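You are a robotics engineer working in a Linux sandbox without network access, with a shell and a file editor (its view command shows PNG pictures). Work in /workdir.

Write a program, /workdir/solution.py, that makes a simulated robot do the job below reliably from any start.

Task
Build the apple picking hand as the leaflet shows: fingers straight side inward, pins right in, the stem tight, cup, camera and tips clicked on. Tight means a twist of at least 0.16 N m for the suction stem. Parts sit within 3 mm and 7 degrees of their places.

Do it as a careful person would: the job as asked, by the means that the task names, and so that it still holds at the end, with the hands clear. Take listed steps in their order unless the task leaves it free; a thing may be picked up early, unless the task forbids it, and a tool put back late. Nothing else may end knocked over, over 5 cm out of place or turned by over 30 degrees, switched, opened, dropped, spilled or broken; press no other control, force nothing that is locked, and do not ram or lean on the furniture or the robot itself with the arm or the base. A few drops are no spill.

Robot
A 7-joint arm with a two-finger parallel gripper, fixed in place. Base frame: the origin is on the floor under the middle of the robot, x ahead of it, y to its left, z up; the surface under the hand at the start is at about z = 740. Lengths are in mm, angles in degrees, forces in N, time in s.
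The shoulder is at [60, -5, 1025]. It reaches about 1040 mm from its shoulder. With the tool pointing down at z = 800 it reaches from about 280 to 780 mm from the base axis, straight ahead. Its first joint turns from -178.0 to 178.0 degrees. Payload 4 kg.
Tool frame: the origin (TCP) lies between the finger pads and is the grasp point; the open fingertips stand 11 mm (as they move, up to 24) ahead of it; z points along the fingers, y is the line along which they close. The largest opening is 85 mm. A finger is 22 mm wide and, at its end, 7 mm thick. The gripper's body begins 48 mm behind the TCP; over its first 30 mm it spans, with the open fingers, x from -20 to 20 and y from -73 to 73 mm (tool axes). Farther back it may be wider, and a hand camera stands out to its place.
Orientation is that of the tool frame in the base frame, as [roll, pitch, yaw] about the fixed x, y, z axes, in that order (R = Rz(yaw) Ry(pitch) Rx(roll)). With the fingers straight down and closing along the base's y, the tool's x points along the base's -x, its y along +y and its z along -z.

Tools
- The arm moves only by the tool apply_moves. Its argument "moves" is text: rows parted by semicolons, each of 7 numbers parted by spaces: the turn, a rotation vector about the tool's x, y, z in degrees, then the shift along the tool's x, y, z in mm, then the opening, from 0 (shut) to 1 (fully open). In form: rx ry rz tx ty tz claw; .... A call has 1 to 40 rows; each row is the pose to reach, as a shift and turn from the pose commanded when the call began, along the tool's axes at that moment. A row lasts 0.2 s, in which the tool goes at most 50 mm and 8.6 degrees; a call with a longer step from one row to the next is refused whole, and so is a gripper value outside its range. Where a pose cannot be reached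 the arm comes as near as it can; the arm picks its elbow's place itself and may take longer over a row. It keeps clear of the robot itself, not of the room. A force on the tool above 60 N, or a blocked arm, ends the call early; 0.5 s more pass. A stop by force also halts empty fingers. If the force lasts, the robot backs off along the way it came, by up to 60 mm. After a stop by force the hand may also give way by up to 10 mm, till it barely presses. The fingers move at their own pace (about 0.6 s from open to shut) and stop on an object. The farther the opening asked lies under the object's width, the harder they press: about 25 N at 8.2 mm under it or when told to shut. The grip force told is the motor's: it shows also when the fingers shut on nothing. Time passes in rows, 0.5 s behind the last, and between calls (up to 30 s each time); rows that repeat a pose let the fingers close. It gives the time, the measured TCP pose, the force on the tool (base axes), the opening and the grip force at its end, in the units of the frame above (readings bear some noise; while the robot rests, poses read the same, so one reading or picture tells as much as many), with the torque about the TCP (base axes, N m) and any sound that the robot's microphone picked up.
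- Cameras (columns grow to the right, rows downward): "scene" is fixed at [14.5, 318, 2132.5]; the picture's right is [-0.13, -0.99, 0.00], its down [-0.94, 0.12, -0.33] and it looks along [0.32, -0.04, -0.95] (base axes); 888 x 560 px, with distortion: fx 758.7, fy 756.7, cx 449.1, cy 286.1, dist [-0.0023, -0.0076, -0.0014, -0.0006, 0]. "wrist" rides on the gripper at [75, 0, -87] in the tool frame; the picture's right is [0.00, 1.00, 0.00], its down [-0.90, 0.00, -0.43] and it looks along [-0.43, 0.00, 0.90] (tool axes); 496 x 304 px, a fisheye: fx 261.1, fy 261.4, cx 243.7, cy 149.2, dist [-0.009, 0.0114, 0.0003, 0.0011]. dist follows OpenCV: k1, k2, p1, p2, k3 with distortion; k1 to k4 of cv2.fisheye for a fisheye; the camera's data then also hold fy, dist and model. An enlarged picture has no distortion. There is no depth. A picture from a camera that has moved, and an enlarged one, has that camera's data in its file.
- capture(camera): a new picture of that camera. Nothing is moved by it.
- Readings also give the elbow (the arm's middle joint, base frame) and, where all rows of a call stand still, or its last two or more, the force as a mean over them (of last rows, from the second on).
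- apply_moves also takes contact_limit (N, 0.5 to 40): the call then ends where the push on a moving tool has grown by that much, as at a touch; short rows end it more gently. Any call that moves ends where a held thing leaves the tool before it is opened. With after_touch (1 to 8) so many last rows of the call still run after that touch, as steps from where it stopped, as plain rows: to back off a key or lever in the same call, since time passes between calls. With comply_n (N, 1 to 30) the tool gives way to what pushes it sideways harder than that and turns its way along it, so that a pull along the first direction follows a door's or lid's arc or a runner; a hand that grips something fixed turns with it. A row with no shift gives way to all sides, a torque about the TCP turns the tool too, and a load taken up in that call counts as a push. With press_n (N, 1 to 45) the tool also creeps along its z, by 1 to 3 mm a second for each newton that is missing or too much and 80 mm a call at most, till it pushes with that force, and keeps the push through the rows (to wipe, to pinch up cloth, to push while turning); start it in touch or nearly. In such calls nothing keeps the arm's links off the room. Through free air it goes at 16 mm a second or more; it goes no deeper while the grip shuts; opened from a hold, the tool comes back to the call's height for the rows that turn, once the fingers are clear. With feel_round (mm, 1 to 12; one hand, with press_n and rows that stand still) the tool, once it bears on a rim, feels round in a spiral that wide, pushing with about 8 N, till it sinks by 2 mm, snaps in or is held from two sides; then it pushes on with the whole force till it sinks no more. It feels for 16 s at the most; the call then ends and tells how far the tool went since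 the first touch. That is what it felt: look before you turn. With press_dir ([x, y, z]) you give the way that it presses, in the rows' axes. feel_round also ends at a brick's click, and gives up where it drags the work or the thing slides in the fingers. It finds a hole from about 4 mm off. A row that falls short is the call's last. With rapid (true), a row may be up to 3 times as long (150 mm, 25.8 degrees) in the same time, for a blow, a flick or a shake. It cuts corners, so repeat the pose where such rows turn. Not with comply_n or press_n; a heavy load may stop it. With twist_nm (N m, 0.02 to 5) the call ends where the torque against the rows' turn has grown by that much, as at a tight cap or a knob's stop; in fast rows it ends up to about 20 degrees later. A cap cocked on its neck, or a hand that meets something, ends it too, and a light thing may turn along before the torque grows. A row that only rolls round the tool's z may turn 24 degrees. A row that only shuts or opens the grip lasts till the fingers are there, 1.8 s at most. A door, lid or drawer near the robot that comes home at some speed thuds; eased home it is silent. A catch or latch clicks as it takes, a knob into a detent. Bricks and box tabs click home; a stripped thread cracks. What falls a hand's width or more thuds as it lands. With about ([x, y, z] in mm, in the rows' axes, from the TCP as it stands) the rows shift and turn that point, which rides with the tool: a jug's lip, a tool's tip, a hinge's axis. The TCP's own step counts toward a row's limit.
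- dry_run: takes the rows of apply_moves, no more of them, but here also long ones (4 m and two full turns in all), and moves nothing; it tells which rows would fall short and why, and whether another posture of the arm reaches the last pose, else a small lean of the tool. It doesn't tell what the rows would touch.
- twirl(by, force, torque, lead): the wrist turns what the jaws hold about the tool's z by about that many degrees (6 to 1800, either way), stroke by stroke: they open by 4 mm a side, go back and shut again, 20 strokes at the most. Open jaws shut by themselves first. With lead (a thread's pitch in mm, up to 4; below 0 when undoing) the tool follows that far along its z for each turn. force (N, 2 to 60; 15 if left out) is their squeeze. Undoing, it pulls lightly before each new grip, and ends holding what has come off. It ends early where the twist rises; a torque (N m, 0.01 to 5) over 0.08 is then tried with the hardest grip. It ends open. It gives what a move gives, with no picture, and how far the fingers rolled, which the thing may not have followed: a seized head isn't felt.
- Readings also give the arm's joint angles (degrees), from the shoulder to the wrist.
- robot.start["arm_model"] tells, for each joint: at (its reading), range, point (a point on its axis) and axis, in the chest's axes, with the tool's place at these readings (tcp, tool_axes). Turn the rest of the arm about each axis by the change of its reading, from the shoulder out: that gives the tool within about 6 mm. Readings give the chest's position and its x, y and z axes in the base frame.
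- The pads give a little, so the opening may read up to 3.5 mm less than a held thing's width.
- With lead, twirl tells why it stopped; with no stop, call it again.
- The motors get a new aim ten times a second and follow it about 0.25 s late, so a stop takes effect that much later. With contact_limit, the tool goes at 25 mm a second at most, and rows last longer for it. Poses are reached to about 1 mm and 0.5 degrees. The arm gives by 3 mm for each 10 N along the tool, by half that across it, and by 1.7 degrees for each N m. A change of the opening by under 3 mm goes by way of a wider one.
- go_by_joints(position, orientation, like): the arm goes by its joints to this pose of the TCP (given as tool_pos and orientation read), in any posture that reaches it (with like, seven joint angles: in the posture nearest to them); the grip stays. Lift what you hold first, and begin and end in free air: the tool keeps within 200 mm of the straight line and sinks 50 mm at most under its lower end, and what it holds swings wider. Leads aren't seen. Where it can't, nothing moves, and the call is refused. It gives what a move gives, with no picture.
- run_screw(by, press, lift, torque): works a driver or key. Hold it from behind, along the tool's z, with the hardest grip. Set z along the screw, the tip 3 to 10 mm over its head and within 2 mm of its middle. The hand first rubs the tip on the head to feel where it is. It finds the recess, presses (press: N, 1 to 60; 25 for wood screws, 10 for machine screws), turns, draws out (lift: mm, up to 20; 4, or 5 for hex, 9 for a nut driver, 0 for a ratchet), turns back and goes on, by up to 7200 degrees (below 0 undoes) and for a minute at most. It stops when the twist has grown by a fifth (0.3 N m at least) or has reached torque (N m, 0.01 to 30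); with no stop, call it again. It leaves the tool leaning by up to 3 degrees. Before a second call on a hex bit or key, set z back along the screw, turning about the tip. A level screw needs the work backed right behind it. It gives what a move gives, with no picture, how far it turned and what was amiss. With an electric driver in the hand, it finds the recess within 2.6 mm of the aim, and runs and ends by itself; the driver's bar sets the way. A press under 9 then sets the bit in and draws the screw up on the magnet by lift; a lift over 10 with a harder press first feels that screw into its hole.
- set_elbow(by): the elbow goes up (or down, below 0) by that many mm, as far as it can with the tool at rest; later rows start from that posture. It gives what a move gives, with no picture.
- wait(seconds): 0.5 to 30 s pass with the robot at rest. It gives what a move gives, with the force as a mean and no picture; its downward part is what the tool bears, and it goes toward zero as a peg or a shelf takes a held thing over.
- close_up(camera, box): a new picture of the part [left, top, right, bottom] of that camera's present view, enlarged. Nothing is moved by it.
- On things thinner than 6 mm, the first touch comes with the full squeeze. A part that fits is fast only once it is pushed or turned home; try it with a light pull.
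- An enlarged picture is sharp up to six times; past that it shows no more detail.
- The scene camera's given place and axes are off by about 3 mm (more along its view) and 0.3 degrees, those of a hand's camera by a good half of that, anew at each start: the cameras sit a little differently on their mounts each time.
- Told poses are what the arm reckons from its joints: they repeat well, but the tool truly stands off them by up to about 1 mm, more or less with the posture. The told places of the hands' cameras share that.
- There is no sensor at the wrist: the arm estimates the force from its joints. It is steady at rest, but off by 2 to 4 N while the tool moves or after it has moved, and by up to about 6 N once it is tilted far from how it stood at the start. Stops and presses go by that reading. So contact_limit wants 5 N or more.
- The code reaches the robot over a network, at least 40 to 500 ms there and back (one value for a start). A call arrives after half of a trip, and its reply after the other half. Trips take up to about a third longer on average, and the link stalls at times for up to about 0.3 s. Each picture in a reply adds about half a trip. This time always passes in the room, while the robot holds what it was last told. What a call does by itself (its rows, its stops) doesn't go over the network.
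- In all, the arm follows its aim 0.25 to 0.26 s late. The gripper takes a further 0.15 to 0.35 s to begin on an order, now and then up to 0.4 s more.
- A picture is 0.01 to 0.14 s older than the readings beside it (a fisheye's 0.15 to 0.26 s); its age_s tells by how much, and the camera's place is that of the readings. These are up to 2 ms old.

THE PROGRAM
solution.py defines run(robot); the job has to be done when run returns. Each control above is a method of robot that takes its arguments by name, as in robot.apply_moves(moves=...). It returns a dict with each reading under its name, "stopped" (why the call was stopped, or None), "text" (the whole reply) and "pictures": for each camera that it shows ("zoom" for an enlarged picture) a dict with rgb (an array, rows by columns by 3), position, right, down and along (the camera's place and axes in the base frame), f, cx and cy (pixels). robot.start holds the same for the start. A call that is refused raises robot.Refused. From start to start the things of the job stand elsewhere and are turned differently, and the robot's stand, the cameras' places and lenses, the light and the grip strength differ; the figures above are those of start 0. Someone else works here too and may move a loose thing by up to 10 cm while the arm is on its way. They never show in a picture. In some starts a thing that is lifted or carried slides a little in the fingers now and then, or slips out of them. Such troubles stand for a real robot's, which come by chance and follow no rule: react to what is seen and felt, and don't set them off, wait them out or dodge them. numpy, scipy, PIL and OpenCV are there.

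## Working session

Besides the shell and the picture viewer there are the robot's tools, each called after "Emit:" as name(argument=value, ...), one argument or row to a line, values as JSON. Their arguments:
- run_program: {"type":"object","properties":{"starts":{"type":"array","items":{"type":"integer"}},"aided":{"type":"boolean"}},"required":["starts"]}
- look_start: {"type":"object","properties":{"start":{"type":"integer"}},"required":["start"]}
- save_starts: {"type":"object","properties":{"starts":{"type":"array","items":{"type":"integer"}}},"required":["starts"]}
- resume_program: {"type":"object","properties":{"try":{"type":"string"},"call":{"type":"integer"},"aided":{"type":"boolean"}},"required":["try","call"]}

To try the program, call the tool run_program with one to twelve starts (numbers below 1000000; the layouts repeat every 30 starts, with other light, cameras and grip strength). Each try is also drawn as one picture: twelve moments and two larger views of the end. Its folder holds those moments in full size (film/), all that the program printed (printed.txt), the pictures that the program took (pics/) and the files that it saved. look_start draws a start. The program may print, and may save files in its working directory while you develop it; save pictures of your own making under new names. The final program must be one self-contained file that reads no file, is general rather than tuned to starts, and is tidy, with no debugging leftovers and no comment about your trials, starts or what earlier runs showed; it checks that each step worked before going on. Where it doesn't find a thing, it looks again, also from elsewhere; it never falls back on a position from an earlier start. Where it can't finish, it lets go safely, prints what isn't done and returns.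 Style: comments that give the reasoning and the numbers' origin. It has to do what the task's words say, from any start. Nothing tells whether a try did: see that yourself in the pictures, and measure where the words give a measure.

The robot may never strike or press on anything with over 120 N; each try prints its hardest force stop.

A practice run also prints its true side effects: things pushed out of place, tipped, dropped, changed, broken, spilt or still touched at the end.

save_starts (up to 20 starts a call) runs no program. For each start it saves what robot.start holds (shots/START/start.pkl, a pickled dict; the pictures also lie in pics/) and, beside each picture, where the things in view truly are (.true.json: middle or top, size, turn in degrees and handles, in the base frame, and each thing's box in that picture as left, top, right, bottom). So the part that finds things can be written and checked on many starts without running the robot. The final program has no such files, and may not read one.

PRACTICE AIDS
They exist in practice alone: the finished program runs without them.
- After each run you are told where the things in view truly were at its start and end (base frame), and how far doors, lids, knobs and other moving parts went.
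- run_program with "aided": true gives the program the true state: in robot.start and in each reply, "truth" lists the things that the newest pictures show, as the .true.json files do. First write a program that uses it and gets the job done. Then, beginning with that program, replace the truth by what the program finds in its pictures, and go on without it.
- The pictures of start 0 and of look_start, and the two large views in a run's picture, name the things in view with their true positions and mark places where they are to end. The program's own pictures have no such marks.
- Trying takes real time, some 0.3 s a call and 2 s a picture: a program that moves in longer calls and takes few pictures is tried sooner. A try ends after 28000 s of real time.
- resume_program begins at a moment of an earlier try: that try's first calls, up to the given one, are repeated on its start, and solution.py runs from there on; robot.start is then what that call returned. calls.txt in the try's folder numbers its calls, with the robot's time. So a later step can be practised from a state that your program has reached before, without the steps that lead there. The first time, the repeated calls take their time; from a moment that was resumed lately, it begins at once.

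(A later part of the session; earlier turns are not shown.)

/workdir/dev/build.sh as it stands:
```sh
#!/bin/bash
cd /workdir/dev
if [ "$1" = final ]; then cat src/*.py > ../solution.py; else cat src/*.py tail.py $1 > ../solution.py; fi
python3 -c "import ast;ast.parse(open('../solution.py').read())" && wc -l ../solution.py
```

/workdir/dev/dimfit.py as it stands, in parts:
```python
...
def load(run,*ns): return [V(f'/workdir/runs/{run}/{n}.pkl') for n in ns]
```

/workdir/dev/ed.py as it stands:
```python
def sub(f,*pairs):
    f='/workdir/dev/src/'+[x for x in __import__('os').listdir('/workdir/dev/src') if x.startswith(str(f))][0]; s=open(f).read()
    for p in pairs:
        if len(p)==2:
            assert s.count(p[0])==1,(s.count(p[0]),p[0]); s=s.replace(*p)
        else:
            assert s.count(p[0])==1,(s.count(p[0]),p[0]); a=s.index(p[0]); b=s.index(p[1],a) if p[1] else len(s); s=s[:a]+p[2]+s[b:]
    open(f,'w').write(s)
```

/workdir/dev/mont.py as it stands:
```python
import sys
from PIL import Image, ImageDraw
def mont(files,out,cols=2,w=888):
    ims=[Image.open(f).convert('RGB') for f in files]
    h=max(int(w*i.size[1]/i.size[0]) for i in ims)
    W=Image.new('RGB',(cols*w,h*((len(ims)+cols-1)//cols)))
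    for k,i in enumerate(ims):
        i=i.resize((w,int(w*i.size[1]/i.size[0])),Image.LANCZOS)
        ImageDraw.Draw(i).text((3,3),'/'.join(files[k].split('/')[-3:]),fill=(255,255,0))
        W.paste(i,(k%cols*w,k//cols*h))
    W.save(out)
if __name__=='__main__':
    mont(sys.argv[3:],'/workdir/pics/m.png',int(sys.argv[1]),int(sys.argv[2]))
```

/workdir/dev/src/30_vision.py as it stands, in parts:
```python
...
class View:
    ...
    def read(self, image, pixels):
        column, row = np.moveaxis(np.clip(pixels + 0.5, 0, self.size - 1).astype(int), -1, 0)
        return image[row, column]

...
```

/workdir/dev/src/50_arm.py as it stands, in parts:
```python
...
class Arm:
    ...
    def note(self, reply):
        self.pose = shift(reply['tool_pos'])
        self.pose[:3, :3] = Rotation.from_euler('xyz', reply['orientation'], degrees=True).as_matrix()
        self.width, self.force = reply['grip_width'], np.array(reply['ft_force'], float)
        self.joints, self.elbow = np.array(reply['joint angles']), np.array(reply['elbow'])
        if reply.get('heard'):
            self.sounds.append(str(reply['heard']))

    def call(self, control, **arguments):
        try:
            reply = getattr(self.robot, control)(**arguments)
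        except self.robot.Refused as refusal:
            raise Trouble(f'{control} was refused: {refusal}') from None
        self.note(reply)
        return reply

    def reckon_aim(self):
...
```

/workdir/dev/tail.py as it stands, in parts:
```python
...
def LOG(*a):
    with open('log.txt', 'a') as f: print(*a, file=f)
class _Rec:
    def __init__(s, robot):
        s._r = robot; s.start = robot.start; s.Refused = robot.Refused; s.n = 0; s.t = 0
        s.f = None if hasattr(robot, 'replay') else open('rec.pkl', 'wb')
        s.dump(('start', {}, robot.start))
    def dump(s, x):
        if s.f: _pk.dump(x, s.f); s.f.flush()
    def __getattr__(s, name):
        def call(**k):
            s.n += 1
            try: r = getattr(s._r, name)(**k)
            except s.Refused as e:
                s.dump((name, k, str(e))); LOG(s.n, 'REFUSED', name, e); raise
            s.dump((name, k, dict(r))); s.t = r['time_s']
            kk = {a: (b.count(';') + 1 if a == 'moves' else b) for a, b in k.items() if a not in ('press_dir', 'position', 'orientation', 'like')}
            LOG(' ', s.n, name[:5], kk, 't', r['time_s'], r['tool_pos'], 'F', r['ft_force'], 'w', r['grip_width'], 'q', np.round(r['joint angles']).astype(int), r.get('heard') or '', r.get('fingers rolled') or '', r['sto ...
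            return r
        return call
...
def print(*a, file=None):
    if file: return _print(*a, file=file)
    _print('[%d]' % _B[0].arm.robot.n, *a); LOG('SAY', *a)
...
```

Emit:
run_program(
  starts=[0],
)

```text
start 0: the program crashed; ended at 4 s after 3 calls; force stops 0; side effects: none; picture: runs/008_start0/film.png
truly, at the start (base frame, mm): picker finger middle [519.0, 498.0, 805.0], turned -92.0 degrees; locking pin middle [586.0, 164.0, 774.0], turned -61.0 degrees; picker finger middle [517.0, 448.0, 805.0], turned -92.0 degrees; locking pin middle [610.0, 120.0, 774.0], turned -61.0 degrees; picker finger middle [515.0, 398.0, 805.0], turned -92.0 degrees; locking pin middle [634.0, 76.0, 774.0], turned -61.0 degrees; air filter middle [492.0, -91.0, 753.0], turned -81.0 degrees; finger tip middle [455.0, 357.0, 752.0], turned 74.0 degrees; finger tip middle [349.0, 472.0, 752.0], turned 50.0 degrees; finger tip middle [444.0, 593.0, 752.0], turned 154.0 degrees; suction stem middle [476.0, 182.0, 758.0], turned 55.0 degrees; suction cup middle [452.0, 13.0, 759.0], turned 34.0 degrees; camera module middle [615.0, -27.0, 757.0], turned 41.0 degrees; camera holder middle [550.0, -20.0, 752.0], turned -90.0 degrees; pin holder middle [606.0, 118.0, 762.0], turned -61.0 degrees
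truly, at the end (base frame, mm): picker finger middle [519.0, 498.0, 805.0], turned -92.0 degrees; locking pin middle [586.0, 164.0, 774.0], turned -61.0 degrees; picker finger middle [517.0, 448.0, 805.0], turned -92.0 degrees; locking pin middle [610.0, 120.0, 774.0], turned -61.0 degrees; picker finger middle [515.0, 398.0, 805.0], turned -92.0 degrees; locking pin middle [634.0, 76.0, 774.0], turned -61.0 degrees; air filter middle [492.0, -91.0, 753.0], turned -81.0 degrees; finger tip middle [455.0, 357.0, 752.0], turned 74.0 degrees; finger tip middle [349.0, 472.0, 752.0], turned 50.0 degrees; finger tip middle [444.0, 593.0, 752.0], turned 154.0 degrees; suction stem middle [476.0, 182.0, 758.0], turned 55.0 degrees; suction cup middle [452.0, 13.0, 759.0], turned 34.0 degrees; camera module middle [615.0, -27.0, 757.0], turned 41.0 degrees; camera holder middle [550.0, -20.0, 752.0], turned -90.0 degrees
Traceback (most recent call last):
  File "solution.py", line 1724, in run
    _run(r)
    ~~~~^^^
  File "solution.py", line 1646, in run
    builder.build()
    ~~~~~~~~~~~~~^^
  File "solution.py", line 1636, in build
    self.survey()
    ~~~~~~~~~~~^^
  File "solution.py", line 1345, in survey
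    for guess in filter(None, self.glimpses_of_palm()):
                 ~~~~~~^^^^^^^^^^^^^^^^^^^^^^^^^^^^^^^
  File "solution.py", line 1335, in glimpses_of_palm
    yield self.world.find_palm(self.scene_view(self.arm.pose[:3, 3], 2000))
                               ~~~~~~~~~~~~~~~^^^^^^^^^^^^^^^^^^^^^^^^^^^^
  File "solution.py", line 1313, in scene_view
    view = self.arm.scene_view((*(centre - half), *(centre + half)))
  File "solution.py", line 1010, in scene_view
    picture = self.call('close_up', camera='scene', box=[int(n) for n in box])['pictures']['zoom']
              ~~~~~~~~~^^^^^^^^^^^^^^^^^^^^^^^^^^^^^^^^^^^^^^^^^^^^^^^^^^^^^^^
  File "solution.py", line 932, in call
    reply = getattr(self.robot, control)(**arguments)
  File "solution.py", line 1672, in call
    s.dump((name, k, dict(r))); s.t = r['time_s']
                                      ~^^^^^^^^^^
KeyError: 'time_s'
```

```bash
cd /workdir/runs/008_start0; cat log.txt; python3 -c "
import pickle
f=open('rec.pkl','rb')
while True:
    try: n,k,r=pickle.load(f)
    except EOFError: break
    print(n,list(r.keys())); 
print(r['text'])
"
```

```text
  1 apply {'moves': 3} t 1.3 [509.9, -188.0, 1080.3] F [-0.9, 0.2, -0.5] w 85.2 q [   0   27   39   70  -17   88 -144]   
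  2 go_by {} t 4.0 [447.7, -161.6, 1080.4] F [-1.1, 0.0, -0.6] w 85.2 q [ -23   15   -1   83    0   82 -120]   Traceback (most recent call last):
  File "<string>", line 3, in <module>
    f=open('rec.pkl','rb')
FileNotFoundError: [Errno 2] No such file or directory: 'rec.pkl'
```

```bash
cd /workdir/runs/008_start0; ls -la . pics; cat calls.txt; ls ../007_start0 ../005_start0 | head -40; cat pics/*.json | head -30; grep -n "pickle\|np.save" /workdir/dev/base.py
```

```text
.:
total 1080
drwxr-xr-x 4 agent agent   4096 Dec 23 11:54 .
drwxr-xr-x 9 agent agent   4096 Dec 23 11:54 ..
-rw-r--r-- 1 agent agent     58 Jan  1  1970 calls.txt
drwxr-xr-x 2 agent agent   4096 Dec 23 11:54 film
-rw-r--r-- 1 agent agent 985241 Jan  1  1970 film.png
-rw-r--r-- 1 agent agent    234 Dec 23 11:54 log.txt
drwxr-xr-x 2 agent agent   4096 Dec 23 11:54 pics
-rw-r--r-- 1 agent agent   1427 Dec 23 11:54 printed.txt
-rw-r--r-- 1 agent agent  89218 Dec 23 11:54 solution.py

pics:
total 1764
drwxr-xr-x 2 agent agent   4096 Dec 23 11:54 .
drwxr-xr-x 4 agent agent   4096 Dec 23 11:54 ..
-rw-r--r-- 1 agent agent    277 Jan  1  1970 000_scene.json
-rw-r--r-- 1 agent agent 751568 Jan  1  1970 000_scene.png
-rw-r--r-- 1 agent agent    267 Jan  1  1970 000_wrist.json
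-rw-r--r-- 1 agent agent 250009 Jan  1  1970 000_wrist.png
-rw-r--r-- 1 agent agent    196 Jan  1  1970 003_zoom.json
-rw-r--r-- 1 agent agent 775100 Jan  1  1970 003_zoom.png
1 1.3 s apply_moves
2 4.0 s go_by_joints
3 4.2 s close_up
../005_start0:
calls.txt
d_cam.pkl
d_cam.png
d_cup.pkl
d_cup.png
d_fil.pkl
d_fil.png
d_fin.pkl
d_fin.png
d_pin.pkl
d_pin.png
d_stem.pkl
d_stem.png
d_tip.pkl
d_tip.png
film
film.png
h_cam.pkl
h_cam.png
h_cup.pkl
h_cup.png
h_fil.pkl
h_fil.png
h_fin.pkl
h_fin.png
h_pin.pkl
h_pin.png
h_stem.pkl
h_stem.png
h_tip.pkl
h_tip.png
p_pin.pkl
p_pin.png
pics
printed.txt
solution.py

../007_start0:
calls.txt
{"position": [14.5, 318.0, 2132.5], "right": [-0.1288, -0.9917, 0.0], "down": [-0.9376, 0.1218, -0.3256], "along": [0.3229, -0.0419, -0.9455], "f": 758.7, "cx": 449.1, "cy": 286.1, "fy": 756.7, "dist": [-0.0023, -0.0076, -0.0014, -0.0006, 0], "model": "radial", "age_s": 0.046}{"position": [436.0, -188.1, 1105.9], "right": [-0.0014, 1.0, -0.0], "down": [0.9015, 0.0013, 0.4326], "along": [0.4326, 0.0005, -0.9015], "f": 261.1, "cx": 243.7, "cy": 149.2, "fy": 261.4, "dist": [-0.009, 0.0114, 0.0003, 0.0011], "model": "fisheye", "age_s": 0.225}{"position": [14.5, 318.0, 2132.5], "right": [-0.1288, -0.9917, 0.0], "down": [-0.9376, 0.1218, -0.3256], "along": [0.3229, -0.0419, -0.9455], "f": 755.8, "cx": 448.5, "cy": 286.0, "age_s": 0.023}1:import numpy as np, pickle, json
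27:        pickle.dump(d,open(name+'.pkl','wb')); Image.fromarray(p['rgb']).save(name+'.png')
```

```bash
cd /workdir; sed -n 1,50p dev/base.py; ls -la runs/005_start0/*.pkl | head -3; ls runs/005_start0/pics | head -20; ls runs/005_start0/pics | wc -l
```

```text
import numpy as np, pickle, json
from scipy.spatial.transform import Rotation as Rot
from PIL import Image
def Rz(a): return Rot.from_euler('z',a,degrees=True).as_matrix()
def Ry(a): return Rot.from_euler('y',a,degrees=True).as_matrix()
def Rx(a): return Rot.from_euler('x',a,degrees=True).as_matrix()
DOWN=np.diag([-1.,1,-1])
class Arm:
    def __init__(s,robot):
        s.r=robot; s.take(robot.start); s.claw=min(1,robot.start['grip_width']/85); s.n=0
    def take(s,r):
        s.last=r; s.p=np.array(r['tool_pos']); s.R=Rot.from_euler('xyz',r['orientation'],degrees=True).as_matrix(); return r
    def rows(s,p,R,step=40,astep=8,hold=0):
        d=s.R.T@(np.array(p)-s.p); w=Rot.from_matrix(s.R.T@R).as_rotvec(degrees=True)
        n=max(1,int(np.ceil(max(np.linalg.norm(d)/step,np.linalg.norm(w)/astep))))
        return [np.r_[w*k/n,d*k/n,s.claw] for k in list(range(1,n+1))+[n]*hold]
    def send(s,rows,**k):
        return s.take(s.r.apply_moves(moves=';'.join(' '.join('%.3f'%x for x in r) for r in rows),**k))
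    def go(s,p,R=None,step=40,astep=8,hold=0,**k):
        R=s.R if R is None else R
        r=s.send(s.rows(p,R,step,astep,hold),**k)
        print('go t%.0f'%r['time_s'],np.round(p,1),'err',np.round(s.p-p,2),np.round(Rot.from_matrix(s.R@R.T).as_rotvec(degrees=True),2),r['joint angles'],r['ft_force'],r['stopped'])
        return r
    def zoom(s,name,box):
        r=s.r.close_up(camera='wrist',box=box); p=r['pictures']['zoom']
        d=dict(p); d['tp']=s.p; d['tR']=s.R; d['q']=s.last['joint angles']
        pickle.dump(d,open(name+'.pkl','wb')); Image.fromarray(p['rgb']).save(name+'.png')
        return p
CAM=np.array([75,0,-87.]); ALONG=np.array([-0.43,0,0.9]); ALONG/=np.linalg.norm(ALONG)
def view(a,name,T,yaw,tilt,dist,half=60):
    R=Rz(yaw)@Ry(-tilt)@DOWN
    p=np.array(T)-R@(CAM+ALONG*dist)
    a.go(p,R,hold=2)
    a.zoom(name,[244-half*1.63,149-half,244+half*1.63,149+half])
S=np.array([60,0,1024.7]);L1,L2,L3=420.8,314.4,309.5
def ik(p,R,sw=0):
    W=np.array(p)-L3*R[:,2]-S; d=np.linalg.norm(W); u=W/d
    d=min(d,L1+L2-0.5)
    up=np.array([0,0,1.])-u[2]*u; up/=np.linalg.norm(up)
    up=Rot.from_rotvec(u*np.radians(sw)).apply(up)
    a=(L1**2-L2**2+d*d)/(2*d); E=u*a+up*np.sqrt(L1**2-a*a)
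    q1=np.degrees(np.arctan2(E[1],E[0])); q2=np.degrees(np.arccos(E[2]/L1))
    A=Rz(q1)@Ry(q2); f=A.T@(u*d-E)/L2
    q3=-np.degrees(np.arctan2(f[1],f[0])); q4=np.degrees(np.arccos(f[2]))
    B=(A@Rz(-q3)@Ry(q4)).T@R@Rz(180)
    a,b,c=Rot.from_matrix(B).as_euler('ZYZ',degrees=True)
    return [q1,q2,q3,q4,-a,b,-c]
def jgo(a,p,R):
    for sw in (0,20,-20,35,-35,50,-50):
        q=ik(p,R,sw)
-rw-r--r-- 1 agent agent 738807 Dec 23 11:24 runs/005_start0/d_cam.pkl
-rw-r--r-- 1 agent agent 738807 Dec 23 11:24 runs/005_start0/d_cup.pkl
-rw-r--r-- 1 agent agent 738807 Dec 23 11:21 runs/005_start0/d_fil.pkl
000_scene.json
000_scene.png
000_wrist.json
000_wrist.png
006_wrist.json
006_wrist.png
016_zoom.json
016_zoom.png
021_wrist.json
021_wrist.png
022_zoom.json
022_zoom.png
028_wrist.json
028_wrist.png
038_zoom.json
038_zoom.png
041_wrist.json
041_wrist.png
044_wrist.json
044_wrist.png
66
```

```bash
cd /workdir/dev; python3 - <<'E'
from ed import sub
sub(50,("""        self.note(reply)
        return reply
""","""        if 'tool_pos' in reply:
            self.note(reply)
        return reply
"""))
s=open('tail.py').read()
s=s.replace("s.dump(('start', {}, robot.start))","s.dump(('start', {}, _bare(robot.start)))")
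s=s.replace("""            s.dump((name, k, dict(r))); s.t = r['time_s']
""","""            s.dump((name, {a: b for a, b in k.items() if a != 'moves'}, _bare(r)))
            if 'time_s' not in r:
                LOG(' ', s.n, name, k); return r
            s.t = r['time_s']
""")
s=s.replace("class _Rec:","""def _bare(r):
    d = dict(r); d['pictures'] = {c: {a: b for a, b in p.items() if a != 'rgb'} for c, p in (r.get('pictures') or {}).items()}
    return d
class _Rec:""")
open('tail.py','w').write(s)
E
./build.sh
```

```text
1732 ../solution.py
```

Emit:
run_program(
  starts=[0],
)

```text
start 0: the program ran to its end; ended at 879 s after 342 calls; force stops 0; side effects: none; picture: runs/009_start0/film.png
truly, at the start (base frame, mm): picker finger middle [519.0, 498.0, 805.0], turned -92.0 degrees; locking pin middle [586.0, 164.0, 774.0], turned -61.0 degrees; picker finger middle [517.0, 448.0, 805.0], turned -92.0 degrees; locking pin middle [610.0, 120.0, 774.0], turned -61.0 degrees; picker finger middle [515.0, 398.0, 805.0], turned -92.0 degrees; locking pin middle [634.0, 76.0, 774.0], turned -61.0 degrees; air filter middle [492.0, -91.0, 753.0], turned -81.0 degrees; finger tip middle [455.0, 357.0, 752.0], turned 74.0 degrees; finger tip middle [349.0, 472.0, 752.0], turned 50.0 degrees; finger tip middle [444.0, 593.0, 752.0], turned 154.0 degrees; suction stem middle [476.0, 182.0, 758.0], turned 55.0 degrees; suction cup middle [452.0, 13.0, 759.0], turned 34.0 degrees; camera module middle [615.0, -27.0, 757.0], turned 41.0 degrees; camera holder middle [550.0, -20.0, 752.0], turned -90.0 degrees; pin holder middle [606.0, 118.0, 762.0], turned -61.0 degrees
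truly, at the end (base frame, mm): picker finger middle [519.0, 498.0, 805.0], turned -92.0 degrees; locking pin middle [586.0, 164.0, 774.0], turned -61.0 degrees; picker finger middle [517.0, 448.0, 805.0], turned -92.0 degrees; locking pin middle [610.0, 120.0, 774.0], turned -61.0 degrees; picker finger middle [515.0, 398.0, 805.0], turned -92.0 degrees; locking pin middle [634.0, 76.0, 774.0], turned -61.0 degrees; finger tip middle [440.0, 356.0, 752.0], turned 76.0 degrees; finger tip middle [349.0, 472.0, 752.0], turned 50.0 degrees; finger tip middle [444.0, 593.0, 752.0], turned 154.0 degrees; suction stem middle [550.0, 310.0, 835.0], turned 57.0 degrees; suction cup middle [475.0, 365.0, 762.0], turned 145.0 degrees; camera module middle [615.0, -27.0, 757.0], turned 41.0 degrees; camera holder middle [550.0, -20.0, 752.0], turned -90.0 degrees; leaflet middle [794.0, 180.0, 873.0], turned -93.0 degrees; pin holder middle [606.0, 118.0, 762.0], turned -61.0 degrees
[99] Trying again, since no suction cup was found.
[143] Trying again, since no suction cup was found.
[185] Trying again, since no suction cup was found.
[227] Trying again, since no suction cup was found.
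[271] Trying again, since no suction cup was found.
[281] Trying again, since the jaws did not close on the suction cup.
[303] Trying again, since the suction cup is not on its seat.
[341] Trying again, since no suction cup was found.
[342] Stopped: a suction cup could not be fitted.
[342] calls 342 sim 878.5 real 625
```

```bash
cd /workdir/runs/009_start0; head -90 log.txt | cut -c1-230; ls *.jpg | head -30
```

```text
  1 apply {'moves': 3} t 1.3 [510.0, -187.8, 1080.3] F [-0.8, 0.2, -0.7] w 85.2 q [   0   27   39   70  -17   88 -144]   
  2 go_by {} t 4.0 [448.2, -160.9, 1079.6] F [-1.0, 0.3, -0.4] w 85.2 q [ -23   15   -1   83    0   82 -120]   
  3 close_up {'camera': 'scene', 'box': [0, 0, 888, 560]}
  4 close_up {'camera': 'scene', 'box': [0, 0, 888, 560]}
  5 close_up {'camera': 'scene', 'box': [100, 63, 778, 490]}
UPDATE nger:0.89 nger:0.88 nger:0.86 pin:0.90 pin:0.89 pin:0.92  cup:0.91 stem:0.79  tip:0.98  tip:1.00  tip:0.93 mera:0.89 lter:1.00 | n 18 palm [546.3  306.09 792.01  -0.    -0.     0.53]
  6 apply {'moves': 17} t 12.4 [547.8, 305.0, 940.8] F [-1.2, -0.9, -1.3] w 85.2 q [  24   42  -16   66   11   74 -128]   
  7 close_up {'camera': 'wrist', 'box': [104, 10, 384, 290]}
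CALIB True [ 74.59   0.13 -85.73 -20.09 -19.93  88.26]
  8 close_up {'camera': 'wrist', 'box': [104, 10, 384, 290]}
UPDATE rack:0.85 nger:0.95 nger:0.73 nger:0.82  tip:1.00  tip:0.98 | n 18 palm [550.74 310.36 791.05   0.    -0.     0.05]
  9 apply {'moves': 14} t 17.4 [494.0, -92.3, 908.4] F [-0.8, 0.8, 0.3] w 85.2 q [ -17   27   -6   99    3   54 -122]   
  10 close_up {'camera': 'wrist', 'box': [104, 10, 384, 290]}
UPDATE rack:0.86 pin:0.87 pin:0.95 pin:0.94  cup:0.92 lder:0.74 mera:0.89 lter:1.00 | n 18 palm [550.74 310.36 791.05   0.    -0.     0.05]
PLAN air filter [493.4  -91.1  739.03   0.    -0.    -0.2 ] tilt 0 roll -123 cost 0.0 0.2 open 28 hold [ -0.     0.    42.85   0.   180.     0.  ] to palm
  11 apply {'moves': 2} t 20.2 [494.1, -92.3, 908.5] F [-1.0, 1.0, 0.3] w 28.4 q [ -17   27   -6   99    3   54 -122]   
  12 apply {'moves': 7} t 22.4 [493.7, -91.0, 830.6] F [-0.5, 0.8, 0.4] w 28.4 q [ -15   34   -4  104    3   42 -126]   
  13 close_up {'camera': 'wrist', 'box': [104, 10, 384, 290]}
UPDATE  cup:0.94 lder:0.64 lter:1.00 | n 18 palm [550.74 310.36 791.05   0.    -0.     0.05]
PLAN air filter [493.09 -90.82 739.03   0.    -0.01  -0.25] tilt 0 roll -123 cost 0.0 0.1 open 28 hold [ -0.     0.    42.85   0.   180.     0.  ] to palm
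  14 apply {'moves': 2} t 24.2 [494.0, -91.2, 832.2] F [-1.3, 0.7, 0.8] w 28.4 q [ -14   34   -4  105    3   42 -126]   
  15 apply {'moves': 12, 'contact_limit': 9.0} t 27.3 [492.5, -91.0, 781.6] F [-0.8, -0.1, 0.3] w 28.4 q [ -15   39   -4  107    4   34 -127]   
  16 apply {'moves': 2} t 28.8 [492.6, -91.0, 781.9] F [-0.8, -0.8, 0.1] w 11.6 q [ -15   39   -4  107    4   34 -127]   
  17 apply {'moves': 6} t 30.7 [492.4, -91.2, 811.7] F [-1.0, 0.4, -0.3] w 11.6 q [ -15   36   -4  106    3   38 -126]   
PUT air filter tilt 0 roll -107 at [550.88 309.83 852.62] open 28 palm palm [550.74 310.36 791.05   0.    -0.     0.05]
  18 apply {'moves': 19} t 35.2 [550.4, 309.8, 884.7] F [-1.1, -0.1, 0.6] w 11.6 q [  23   46  -18   69   14   67 -117]   
  19 close_up {'camera': 'wrist', 'box': [144, 60, 344, 260]}
HELD air filter moved [ 0.02  0.31  0.01 -0.18  0.26 -0.03] foot [0.14 0.38 0.01] match 0.93
PUT air filter tilt 0 roll -107 at [551.18 309.98 852.72] open 28 palm palm [550.78 310.5  791.14   0.    -0.    -0.02]
  20 apply {'moves': 2} t 37.2 [551.2, 311.0, 874.9] F [-0.8, 0.5, -0.2] w 11.6 q [  22   47  -20   70   16   65 -117]   
  21 apply {'moves': 3, 'contact_limit': 9.0} t 38.5 [550.6, 309.8, 867.5] F [-0.2, -0.1, -0.8] w 11.6 q [  22   47  -20   72   16   64 -118]   
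  22 apply {'moves': 8, 'contact_limit': 7.0} t 40.1 [551.5, 309.8, 864.6] F [-1.3, 0.3, -0.4] w 11.6 q [  22   47  -19   72   16   63 -118]   stopped in row 5: the force on the tool changed by as much as was asked; the commanded 
  23 apply {'moves': 8, 'press_n': 14.0} t 42.4 [551.5, 310.0, 852.8] F [-4.4, -2.0, 13.1] w 11.6 q [  22   48  -19   72   16   61 -118]   
  24 apply {'moves': 2} t 43.5 [551.4, 309.9, 852.8] F [-1.1, 0.2, 7.3] w 11.6 q [  22   48  -19   73   16   61 -118]   
INSERT air filter 0.08 []
  25 apply {'moves': 2} t 45.5 [551.4, 309.8, 852.9] F [-0.3, 0.2, -0.3] w 28.0 q [  22   48  -19   73   16   61 -118]   
  26 apply {'moves': 6} t 47.4 [550.4, 309.8, 898.7] F [-1.0, 0.6, 0.0] w 27.6 q [  23   45  -19   69   14   68 -117]   
  27 close_up {'camera': 'wrist', 'box': [144, 60, 344, 260]}
INSPECT air filter [-0.21  1.22] match 0.86
  28 apply {'moves': 7} t 49.9 [475.8, 182.0, 908.9] F [-1.0, 1.0, -0.6] w 27.6 q [  10   29  -19   97   11   56 -117]   
  29 apply {'moves': 2} t 51.6 [475.9, 182.2, 908.9] F [-0.9, 0.8, -1.0] w 60.0 q [  10   29  -19   97   11   56 -117]   
  30 close_up {'camera': 'wrist', 'box': [104, 10, 384, 290]}
UPDATE rack:0.84 pin:0.93 pin:0.96 stem:0.74  tip:0.99  tip:1.00 | n 18 palm [551.2  311.16 791.25   0.    -0.    -0.04]
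PLAN suction stem [476.74 183.25 739.25   0.     0.     0.04] tilt 0 roll -113 cost 0.0 0.1 open 47 hold [ -0.     0.    29.97   0.   180.     0.  ] to palm
  31 apply {'moves': 2} t 54.1 [475.9, 182.2, 908.9] F [-0.9, 0.7, -1.0] w 46.8 q [  10   29  -19   97   11   56 -117]   
  32 apply {'moves': 7} t 56.2 [476.2, 183.3, 819.1] F [-1.2, 1.2, 0.0] w 46.8 q [  14   37  -14  102   12   42 -125]   
  33 close_up {'camera': 'wrist', 'box': [104, 10, 384, 290]}
UPDATE stem:0.70  tip:1.00 | n 18 palm [551.2  311.16 791.25   0.    -0.    -0.04]
PLAN suction stem [476.34 183.12 739.3    0.01   0.01   0.26] tilt 0 roll -113 cost 0.0 0.0 open 47 hold [ -0.     0.    29.97   0.   180.     0.  ] to palm
  34 apply {'moves': 2} t 58.0 [476.2, 183.3, 819.1] F [-1.2, 0.9, 0.0] w 46.8 q [  14   37  -14  102   12   42 -125]   
  35 apply {'moves': 11, 'contact_limit': 9.0} t 60.9 [476.3, 183.1, 769.4] F [-0.9, 0.2, -0.5] w 46.8 q [  15   43  -13  104   15   35 -127]   
  36 apply {'moves': 2} t 62.9 [476.4, 183.1, 769.6] F [-1.0, 0.2, -0.2] w 30.8 q [  15   43  -13  104   15   35 -127]   
  37 apply {'moves': 7} t 65.0 [477.1, 183.2, 799.4] F [-0.3, 0.8, -1.2] w 30.8 q [  14   39  -14  103   13   39 -126]   
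PUT suction stem tilt 0 roll -122 at [551.2  311.15 846.35] open 47 palm palm [551.2  311.16 791.25   0.    -0.    -0.04]
  38 apply {'moves': 11} t 68.0 [550.4, 311.5, 884.5] F [-1.2, -0.4, -1.0] w 30.8 q [  25   46  -15   70   12   66 -130]   
  39 close_up {'camera': 'wrist', 'box': [144, 60, 344, 260]}
HELD suction stem moved [ 0.03 -0.01 -0.15  0.37 -0.98  0.02] foot [-0.2  -0.1  -0.15] match 0.89
PUT suction stem tilt 1 roll -122 at [551.   310.87 846.28] open 47 palm palm [550.9  310.57 791.33   0.    -0.    -0.04]
  40 apply {'moves': 2} t 70.1 [550.9, 310.4, 873.9] F [-0.9, -0.2, -1.3] w 30.8 q [  25   47  -14   70   12   66 -131]   
  41 apply {'moves': 3, 'contact_limit': 9.0} t 71.4 [551.2, 310.3, 867.6] F [-0.7, -0.1, -0.9] w 30.8 q [  25   47  -14   70   12   65 -131]   
  42 apply {'moves': 8, 'contact_limit': 7.0} t 73.8 [550.7, 310.8, 852.4] F [-0.3, -0.3, -0.7] w 30.8 q [  26   48  -14   71   12   63 -131]   stopped in row 8: the force on the tool changed by as much as was asked; the commanded
  43 apply {'moves': 8, 'press_n': 5} t 76.1 [550.7, 310.8, 852.3] F [-1.5, -1.4, 4.1] w 30.8 q [  26   48  -14   71   12   63 -131]   
  44 apply {'moves': 2} t 77.2 [550.7, 310.8, 852.3] F [-0.9, -1.2, 2.5] w 30.8 q [  26   48  -14   71   12   63 -131]   
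INSERT suction stem 0.02 []
  45 apply {'moves': 2} t 78.7 [550.8, 311.0, 850.4] F [0.2, 0.7, 0.1] w 47.2 q [  26   48  -14   71   12   63 -131]   
  46 apply {'moves': 6} t 80.6 [551.3, 311.4, 900.5] F [-1.1, 0.4, 0.3] w 47.2 q [  26   45  -14   67   11   70 -130]   
  47 close_up {'camera': 'wrist', 'box': [144, 60, 344, 260]}
INSPECT suction stem [7.   1.27] match 0.97
  48 apply {'moves': 2} t 82.2 [551.2, 311.5, 900.5] F [-1.1, 0.6, 0.1] w 47.2 q [  26   45  -14   67   11   70 -130]   
  49 apply {'moves': 2} t 83.3 [550.5, 310.6, 903.3] F [-0.9, 0.7, 0.4] w 46.8 q [  25   44  -14   68   11   69 -129]   
  50 apply {'moves': 11, 'contact_limit': 9.0} t 86.2 [550.6, 310.6, 852.8] F [0.1, 0.8, -0.6] w 46.8 q [  26   48  -13   72   11   62 -130]   
  51 apply {'moves': 2} t 88.2 [550.8, 310.7, 853.3] F [-0.1, 0.8, 0.1] w 30.8 q [  25   48  -13   72   11   62 -130]   
  52 apply {'moves': 8, 'press_n': 5} t 90.5 [550.8, 310.7, 853.2] F [-1.8, -0.2, 4.5] w 30.8 q [  26   48  -13   72   11   62 -130]   
  53 apply {'moves': 2} t 91.6 [550.8, 310.7, 853.2] F [-1.3, 0.2, 2.9] w 30.8 q [  26   48  -13   72   11   62 -130]   
  54 twirl {'by': 1080, 'force': 15, 'torque': 0.22, 'lead': 1.5} t 152.8 [550.8, 310.1, 849.8] F [-0.7, -0.5, -1.3] w 46.0 q [  49   49   33   74  -27   64 -163]  780.0 
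  55 twirl {'by': 1080, 'force': 15, 'torque': 0.22, 'lead': 1.5} t 219.7 [550.3, 309.7, 846.6] F [-0.7, -0.1, -1.1] w 46.8 q [ 34  46   4  74  -4  59 -51]  640.0 the twist at the wrist rose to the torque asked for
  56 apply {'moves': 2} t 220.8 [550.3, 309.7, 846.5] F [-0.9, -0.3, -1.1] w 46.8 q [ 34  46   4  74  -4  59 -51]   
  57 apply {'moves': 6} t 222.7 [550.7, 308.8, 897.0] F [-0.3, 0.0, -1.2] w 46.8 q [ 34  43   4  71  -4  66 -51]   
  58 close_up {'camera': 'wrist', 'box': [144, 60, 344, 260]}
INSPECT suction stem [1.09 0.98] match 0.98
  59 apply {'moves': 12} t 226.3 [451.4, 12.8, 907.8] F [-1.3, 0.7, -0.8] w 46.8 q [ 12  21  14 109  -6  50 -47]   
  60 apply {'moves': 2} t 227.8 [451.5, 12.9, 907.8] F [-0.7, 0.4, -1.3] w 59.6 q [ 12  21  14 109  -6  50 -48]   
  61 close_up {'camera': 'wrist', 'box': [104, 10, 384, 290]}
UPDATE lder:0.74 | n 18 palm [550.63 310.16 791.47   0.    -0.    -0.01]
  62 apply {'moves': 12} t 231.3 [452.5, 13.0, 909.6] F [-0.1, -0.3, -0.6] w 59.6 q [ 22  22  27 109 -13  52 -97]   
  63 close_up {'camera': 'wrist', 'box': [104, 10, 384, 290]}
UPDATE lder:0.72 | n 18 palm [550.91 310.12 791.47   0.    -0.    -0.01]
  64 apply {'moves': 20} t 236.6 [452.6, 12.9, 909.9] F [-0.3, 0.3, -1.2] w 59.6 q [  3  21   2 108  -1  51  -4]   
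  65 apply {'moves': 20} t 241.3 [452.5, 13.4, 909.7] F [-0.5, 0.7, 0.0] w 59.6 q [-16  23 -24 108  12  52  93]   
  66 apply {'moves': 3} t 242.6 [452.4, 13.6, 909.7] F [-0.1, 0.2, -0.4] w 59.6 q [-17  23 -25 108  12  52  97]   
v005_look.jpg
v008_look.jpg
v010_look.jpg
v013_look.jpg
v019_held.jpg
v027_insp.jpg
v030_look.jpg
v033_look.jpg
v039_held.jpg
v047_insp.jpg
v058_insp.jpg
v061_look.jpg
v063_look.jpg
v067_look.jpg
v069_look.jpg
v071_look.jpg
v074_look.jpg
v078_look.jpg
v081_look.jpg
v083_look.jpg
v085_look.jpg
v087_look.jpg
v090_look.jpg
v093_look.jpg
v096_look.jpg
v099_look.jpg
v102_look.jpg
v105_look.jpg
v109_look.jpg
v111_look.jpg
```

View /workdir/runs/009_start0/film.png

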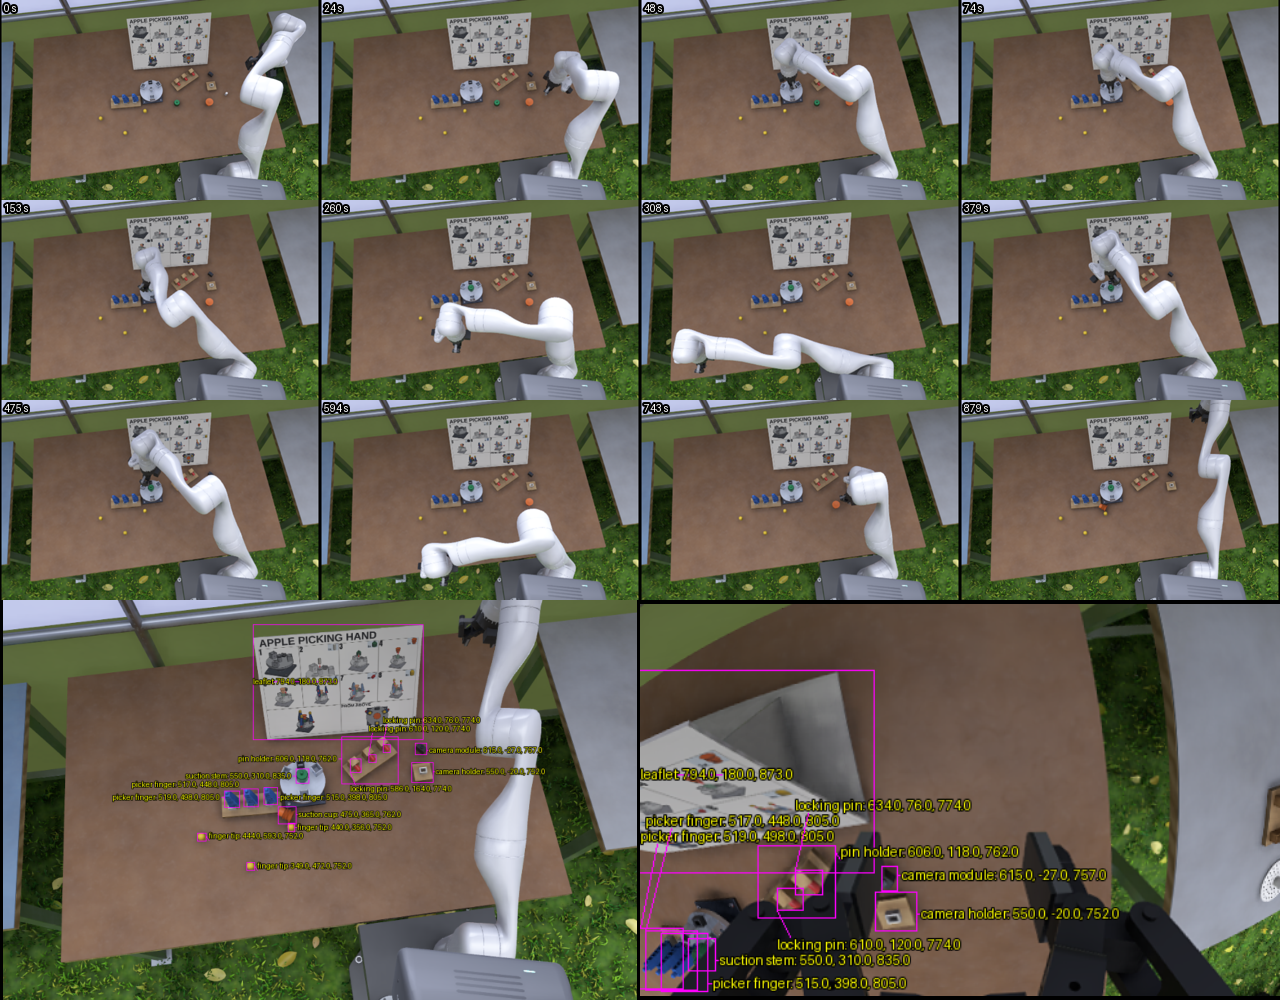

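```bash
cd /workdir/runs/009_start0; grep -n -A200 "^  271 " log.txt | head -62 | cut -c1-250; python3 ../../dev/mont.py 3 496 v061_look.jpg v063_look.jpg v067_look.jpg $(ls v27[3-9]* v28* v29* v30[0-3]* | head -9)
```

```text
371:  271 close_up {'camera': 'wrist', 'box': [104, 10, 384, 290]}
372-UPDATE  | n 18 palm [547.19 313.72 793.69   0.    -0.    -0.18]
373-SAY Trying again, since no suction cup was found.
374-  272 apply {'moves': 7} t 727.2 [755.8, -153.6, 1038.8] F [-1.0, -0.8, -0.6] w 59.6 q [-12  63  33   2 -32 106   0]   
375-  273 apply {'moves': 13} t 731.5 [452.6, 11.2, 911.5] F [-0.2, 0.0, -0.3] w 59.6 q [ 28  23  35 109 -16  53  16]   
376-  274 close_up {'camera': 'wrist', 'box': [104, 10, 384, 290]}
377-UPDATE  cup:0.95 lder:0.56 | n 18 palm [547.19 313.72 793.69   0.    -0.    -0.18]
378-PLAN suction cup [452.49  12.49 741.62   0.01  -0.01  -0.36] tilt 0 roll -2 cost 0.0 0.1 open 55 hold [ -0.     0.    48.11   0.   180.     0.  ] to palm
379-  275 apply {'moves': 2} t 733.9 [452.6, 11.2, 911.6] F [0.3, -0.3, -0.4] w 54.8 q [ 28  23  35 109 -16  53  16]   
380-  276 apply {'moves': 6} t 735.8 [452.5, 13.1, 839.5] F [-0.9, -1.0, 0.7] w 54.8 q [ 24  30  30 115 -23  41  20]   
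381-  277 close_up {'camera': 'wrist', 'box': [104, 10, 384, 290]}
382-UPDATE  cup:0.92 lder:0.71 | n 18 palm [547.19 313.72 793.69   0.    -0.    -0.18]
383-PLAN suction cup [452.64  12.8  741.53   0.01  -0.01  -0.33] tilt 0 roll -2 cost 0.0 0.0 open 55 hold [ -0.     0.    48.11   0.   180.     0.  ] to palm
384-  278 apply {'moves': 2} t 737.7 [452.5, 13.2, 839.7] F [-1.1, -1.2, 0.3] w 54.8 q [ 24  30  30 115 -23  41  20]   
385-  279 apply {'moves': 12, 'contact_limit': 9.0} t 740.8 [452.1, 12.6, 789.8] F [-0.9, -0.6, 0.1] w 54.8 q [ 20  36  26 116 -27  34  24]   
386-  280 apply {'moves': 2} t 742.7 [452.2, 12.7, 790.0] F [-1.1, -0.3, -0.4] w 0.0 q [ 20  36  26 116 -27  34  24]   
387-  281 apply {'moves': 2} t 744.4 [452.2, 12.7, 790.0] F [-0.9, -0.1, -0.5] w 54.8 q [ 20  36  26 116 -27  34  24]   
388-SAY Trying again, since the jaws did not close on the suction cup.
389-  282 apply {'moves': 7} t 746.5 [452.5, 12.7, 840.4] F [-0.5, 0.9, -1.1] w 54.8 q [ 24  30  31 114 -23  42  20]   
390-  283 apply {'moves': 6} t 748.4 [453.3, 12.9, 912.0] F [-0.7, 0.4, -0.1] w 54.8 q [ 27  23  35 109 -16  53  14]   
391-  284 close_up {'camera': 'wrist', 'box': [104, 10, 384, 290]}
392-UPDATE  cup:0.88 | n 18 palm [547.19 313.72 793.69   0.    -0.    -0.18]
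393-PLAN suction cup [447.62  84.5  741.61   0.     0.    -0.02] tilt 0 roll -12 cost 0.0 0.0 open 55 hold [ -0.     0.    48.11   0.   180.     0.  ] to palm
394-  285 apply {'moves': 2} t 750.5 [453.3, 12.8, 911.8] F [-0.9, 0.7, 0.1] w 54.8 q [ 27  23  35 109 -16  53  14]   
395-  286 apply {'moves': 8} t 752.8 [447.3, 84.1, 839.2] F [-0.1, 0.6, -1.2] w 54.8 q [ 34  31  31 114 -23  42  11]   
396-  287 close_up {'camera': 'wrist', 'box': [104, 10, 384, 290]}
397-UPDATE  cup:0.92 | n 18 palm [547.19 313.72 793.69   0.    -0.    -0.18]
398-PLAN suction cup [447.81  85.08 741.53   0.     0.01  -0.02] tilt 0 roll -12 cost 0.0 0.0 open 55 hold [ -0.     0.    48.11   0.   180.     0.  ] to palm
399-  288 apply {'moves': 2} t 754.7 [447.6, 85.2, 840.5] F [-0.1, 0.7, -1.5] w 54.8 q [ 34  30  31 114 -23  42  10]   
400-  289 apply {'moves': 12, 'contact_limit': 9.0} t 757.8 [448.0, 84.9, 789.2] F [-0.3, -0.1, -0.8] w 54.8 q [ 30  36  26 116 -28  33  14]   
401-  290 apply {'moves': 2} t 759.8 [448.1, 85.0, 789.9] F [-0.4, -0.2, -0.8] w 38.8 q [ 30  36  26 116 -28  33  14]   
402-  291 apply {'moves': 6} t 761.7 [447.8, 84.6, 819.5] F [0.1, 1.0, -0.2] w 38.8 q [ 32  33  28 115 -24  38  12]   
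403-PUT suction cup tilt 0 roll -33 at [548.14 313.44 914.36] open 55 palm palm [547.19 313.72 793.69   0.    -0.    -0.18]
404-  292 apply {'moves': 14} t 765.2 [548.1, 313.4, 948.7] F [-0.3, 0.9, -0.9] w 38.8 q [ 48  43  32  65 -22  77 -18]   
405-  293 close_up {'camera': 'wrist', 'box': [144, 60, 344, 260]}
406-HELD suction cup moved [-0.89  0.07  2.42 -0.35 -0.42 -0.01] foot [-1.13  0.26  2.42] match 0.86
407-PUT suction cup tilt 0 roll -33 at [549.1  313.39 917.37] open 55 palm palm [547.19 313.72 793.69   0.    -0.    -0.18]
408-  294 apply {'moves': 2} t 767.2 [549.3, 313.1, 939.6] F [-0.6, -1.0, -1.7] w 38.8 q [ 48  43  32  67 -22  75 -18]   
409-  295 close_up {'camera': 'wrist', 'box': [144, 60, 344, 260]}
410-HELD suction cup moved [-0.01  0.01  0.   -0.03 -0.01 -0.01] foot [-0.01  0.03  0.  ] match 0.82
411-PUT suction cup tilt 0 roll -33 at [549.11 313.39 917.37] open 55 palm palm [547.19 313.72 793.69   0.    -0.    -0.18]
412-  296 apply {'moves': 2} t 769.2 [549.5, 313.2, 940.4] F [-0.4, 0.2, -1.4] w 38.8 q [ 48  43  32  66 -22  75 -18]   
413-  297 apply {'moves': 4, 'contact_limit': 9.0} t 770.7 [549.2, 313.2, 927.0] F [-0.8, 0.2, -0.7] w 38.8 q [ 48  44  31  68 -22  74 -18]   
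414-  298 apply {'moves': 5, 'contact_limit': 7.0} t 772.4 [549.3, 313.1, 915.5] F [-0.7, 0.3, -0.7] w 38.8 q [ 48  44  31  69 -22  72 -17]   
415-  299 apply {'moves': 8, 'press_n': 14.0} t 774.7 [549.7, 314.2, 903.0] F [-3.0, -0.2, 13.8] w 38.8 q [ 48  45  30  70 -23  70 -17]   
416-  300 apply {'moves': 2} t 775.8 [549.8, 314.2, 903.0] F [-1.4, 0.5, 7.6] w 38.8 q [ 48  45  30  70 -23  70 -17]   
417-INSERT suction cup -14.37 []
418-  301 apply {'moves': 2} t 777.7 [549.8, 314.2, 903.1] F [-1.6, -0.1, 0.2] w 55.6 q [ 48  45  30  70 -23  70 -17]   
419-  302 apply {'moves': 6} t 779.6 [547.6, 313.2, 947.8] F [-0.6, -1.0, -0.6] w 55.2 q [ 48  43  31  66 -21  76 -19]   
420-  303 close_up {'camera': 'wrist', 'box': [144, 60, 344, 260]}
421-INSPECT suction cup None match 0.27
422-SAY Trying again, since the suction cup is not on its seat.
423-  304 apply {'moves': 6} t 782.0 [547.8, 313.1, 998.2] F [-0.6, 0.8, -1.3] w 55.6 q [ 47  41  31  60 -20  84 -20]   
424-  305 apply {'moves': 4} t 783.5 [547.7, 312.6, 961.7] F [-0.3, 0.1, 0.0] w 55.2 q [ 47  42  30  64 -20  78 -19]   
425-  306 close_up {'camera': 'wrist', 'box': [104, 10, 384, 290]}
426-UPDATE nger:0.78 nger:0.93 pin:0.85  tip:0.73  cup:0.44 | n 18 palm [547.19 313.72 793.69   0.    -0.    -0.18]
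427-  307 apply {'moves': 8} t 787.1 [483.5, 358.3, 912.2] F [-0.5, -0.5, -0.6] w 55.6 q [ 55  41  29  75 -20  68 -18]   
428-  308 close_up {'camera': 'wrist', 'box': [104, 10, 384, 290]}
429-UPDATE nger:0.82 nger:0.93  tip:0.75  tip:0.98 | n 17 palm [547.19 313.72 793.69   0.    -0.    -0.18]
430-  309 apply {'moves': 19} t 793.0 [326.0, -136.6, 1061.0] F [-0.1, -0.5, -0.8] w 55.6 q [ 30  -4  54 106   3  76 -36]   
431-  310 close_up {'camera': 'scene', 'box': [96, 63, 774, 490]}
432-UPDATE  cup:0.58 | n 18 palm [547.19 313.72 793.69   0.    -0.    -0.18]
```

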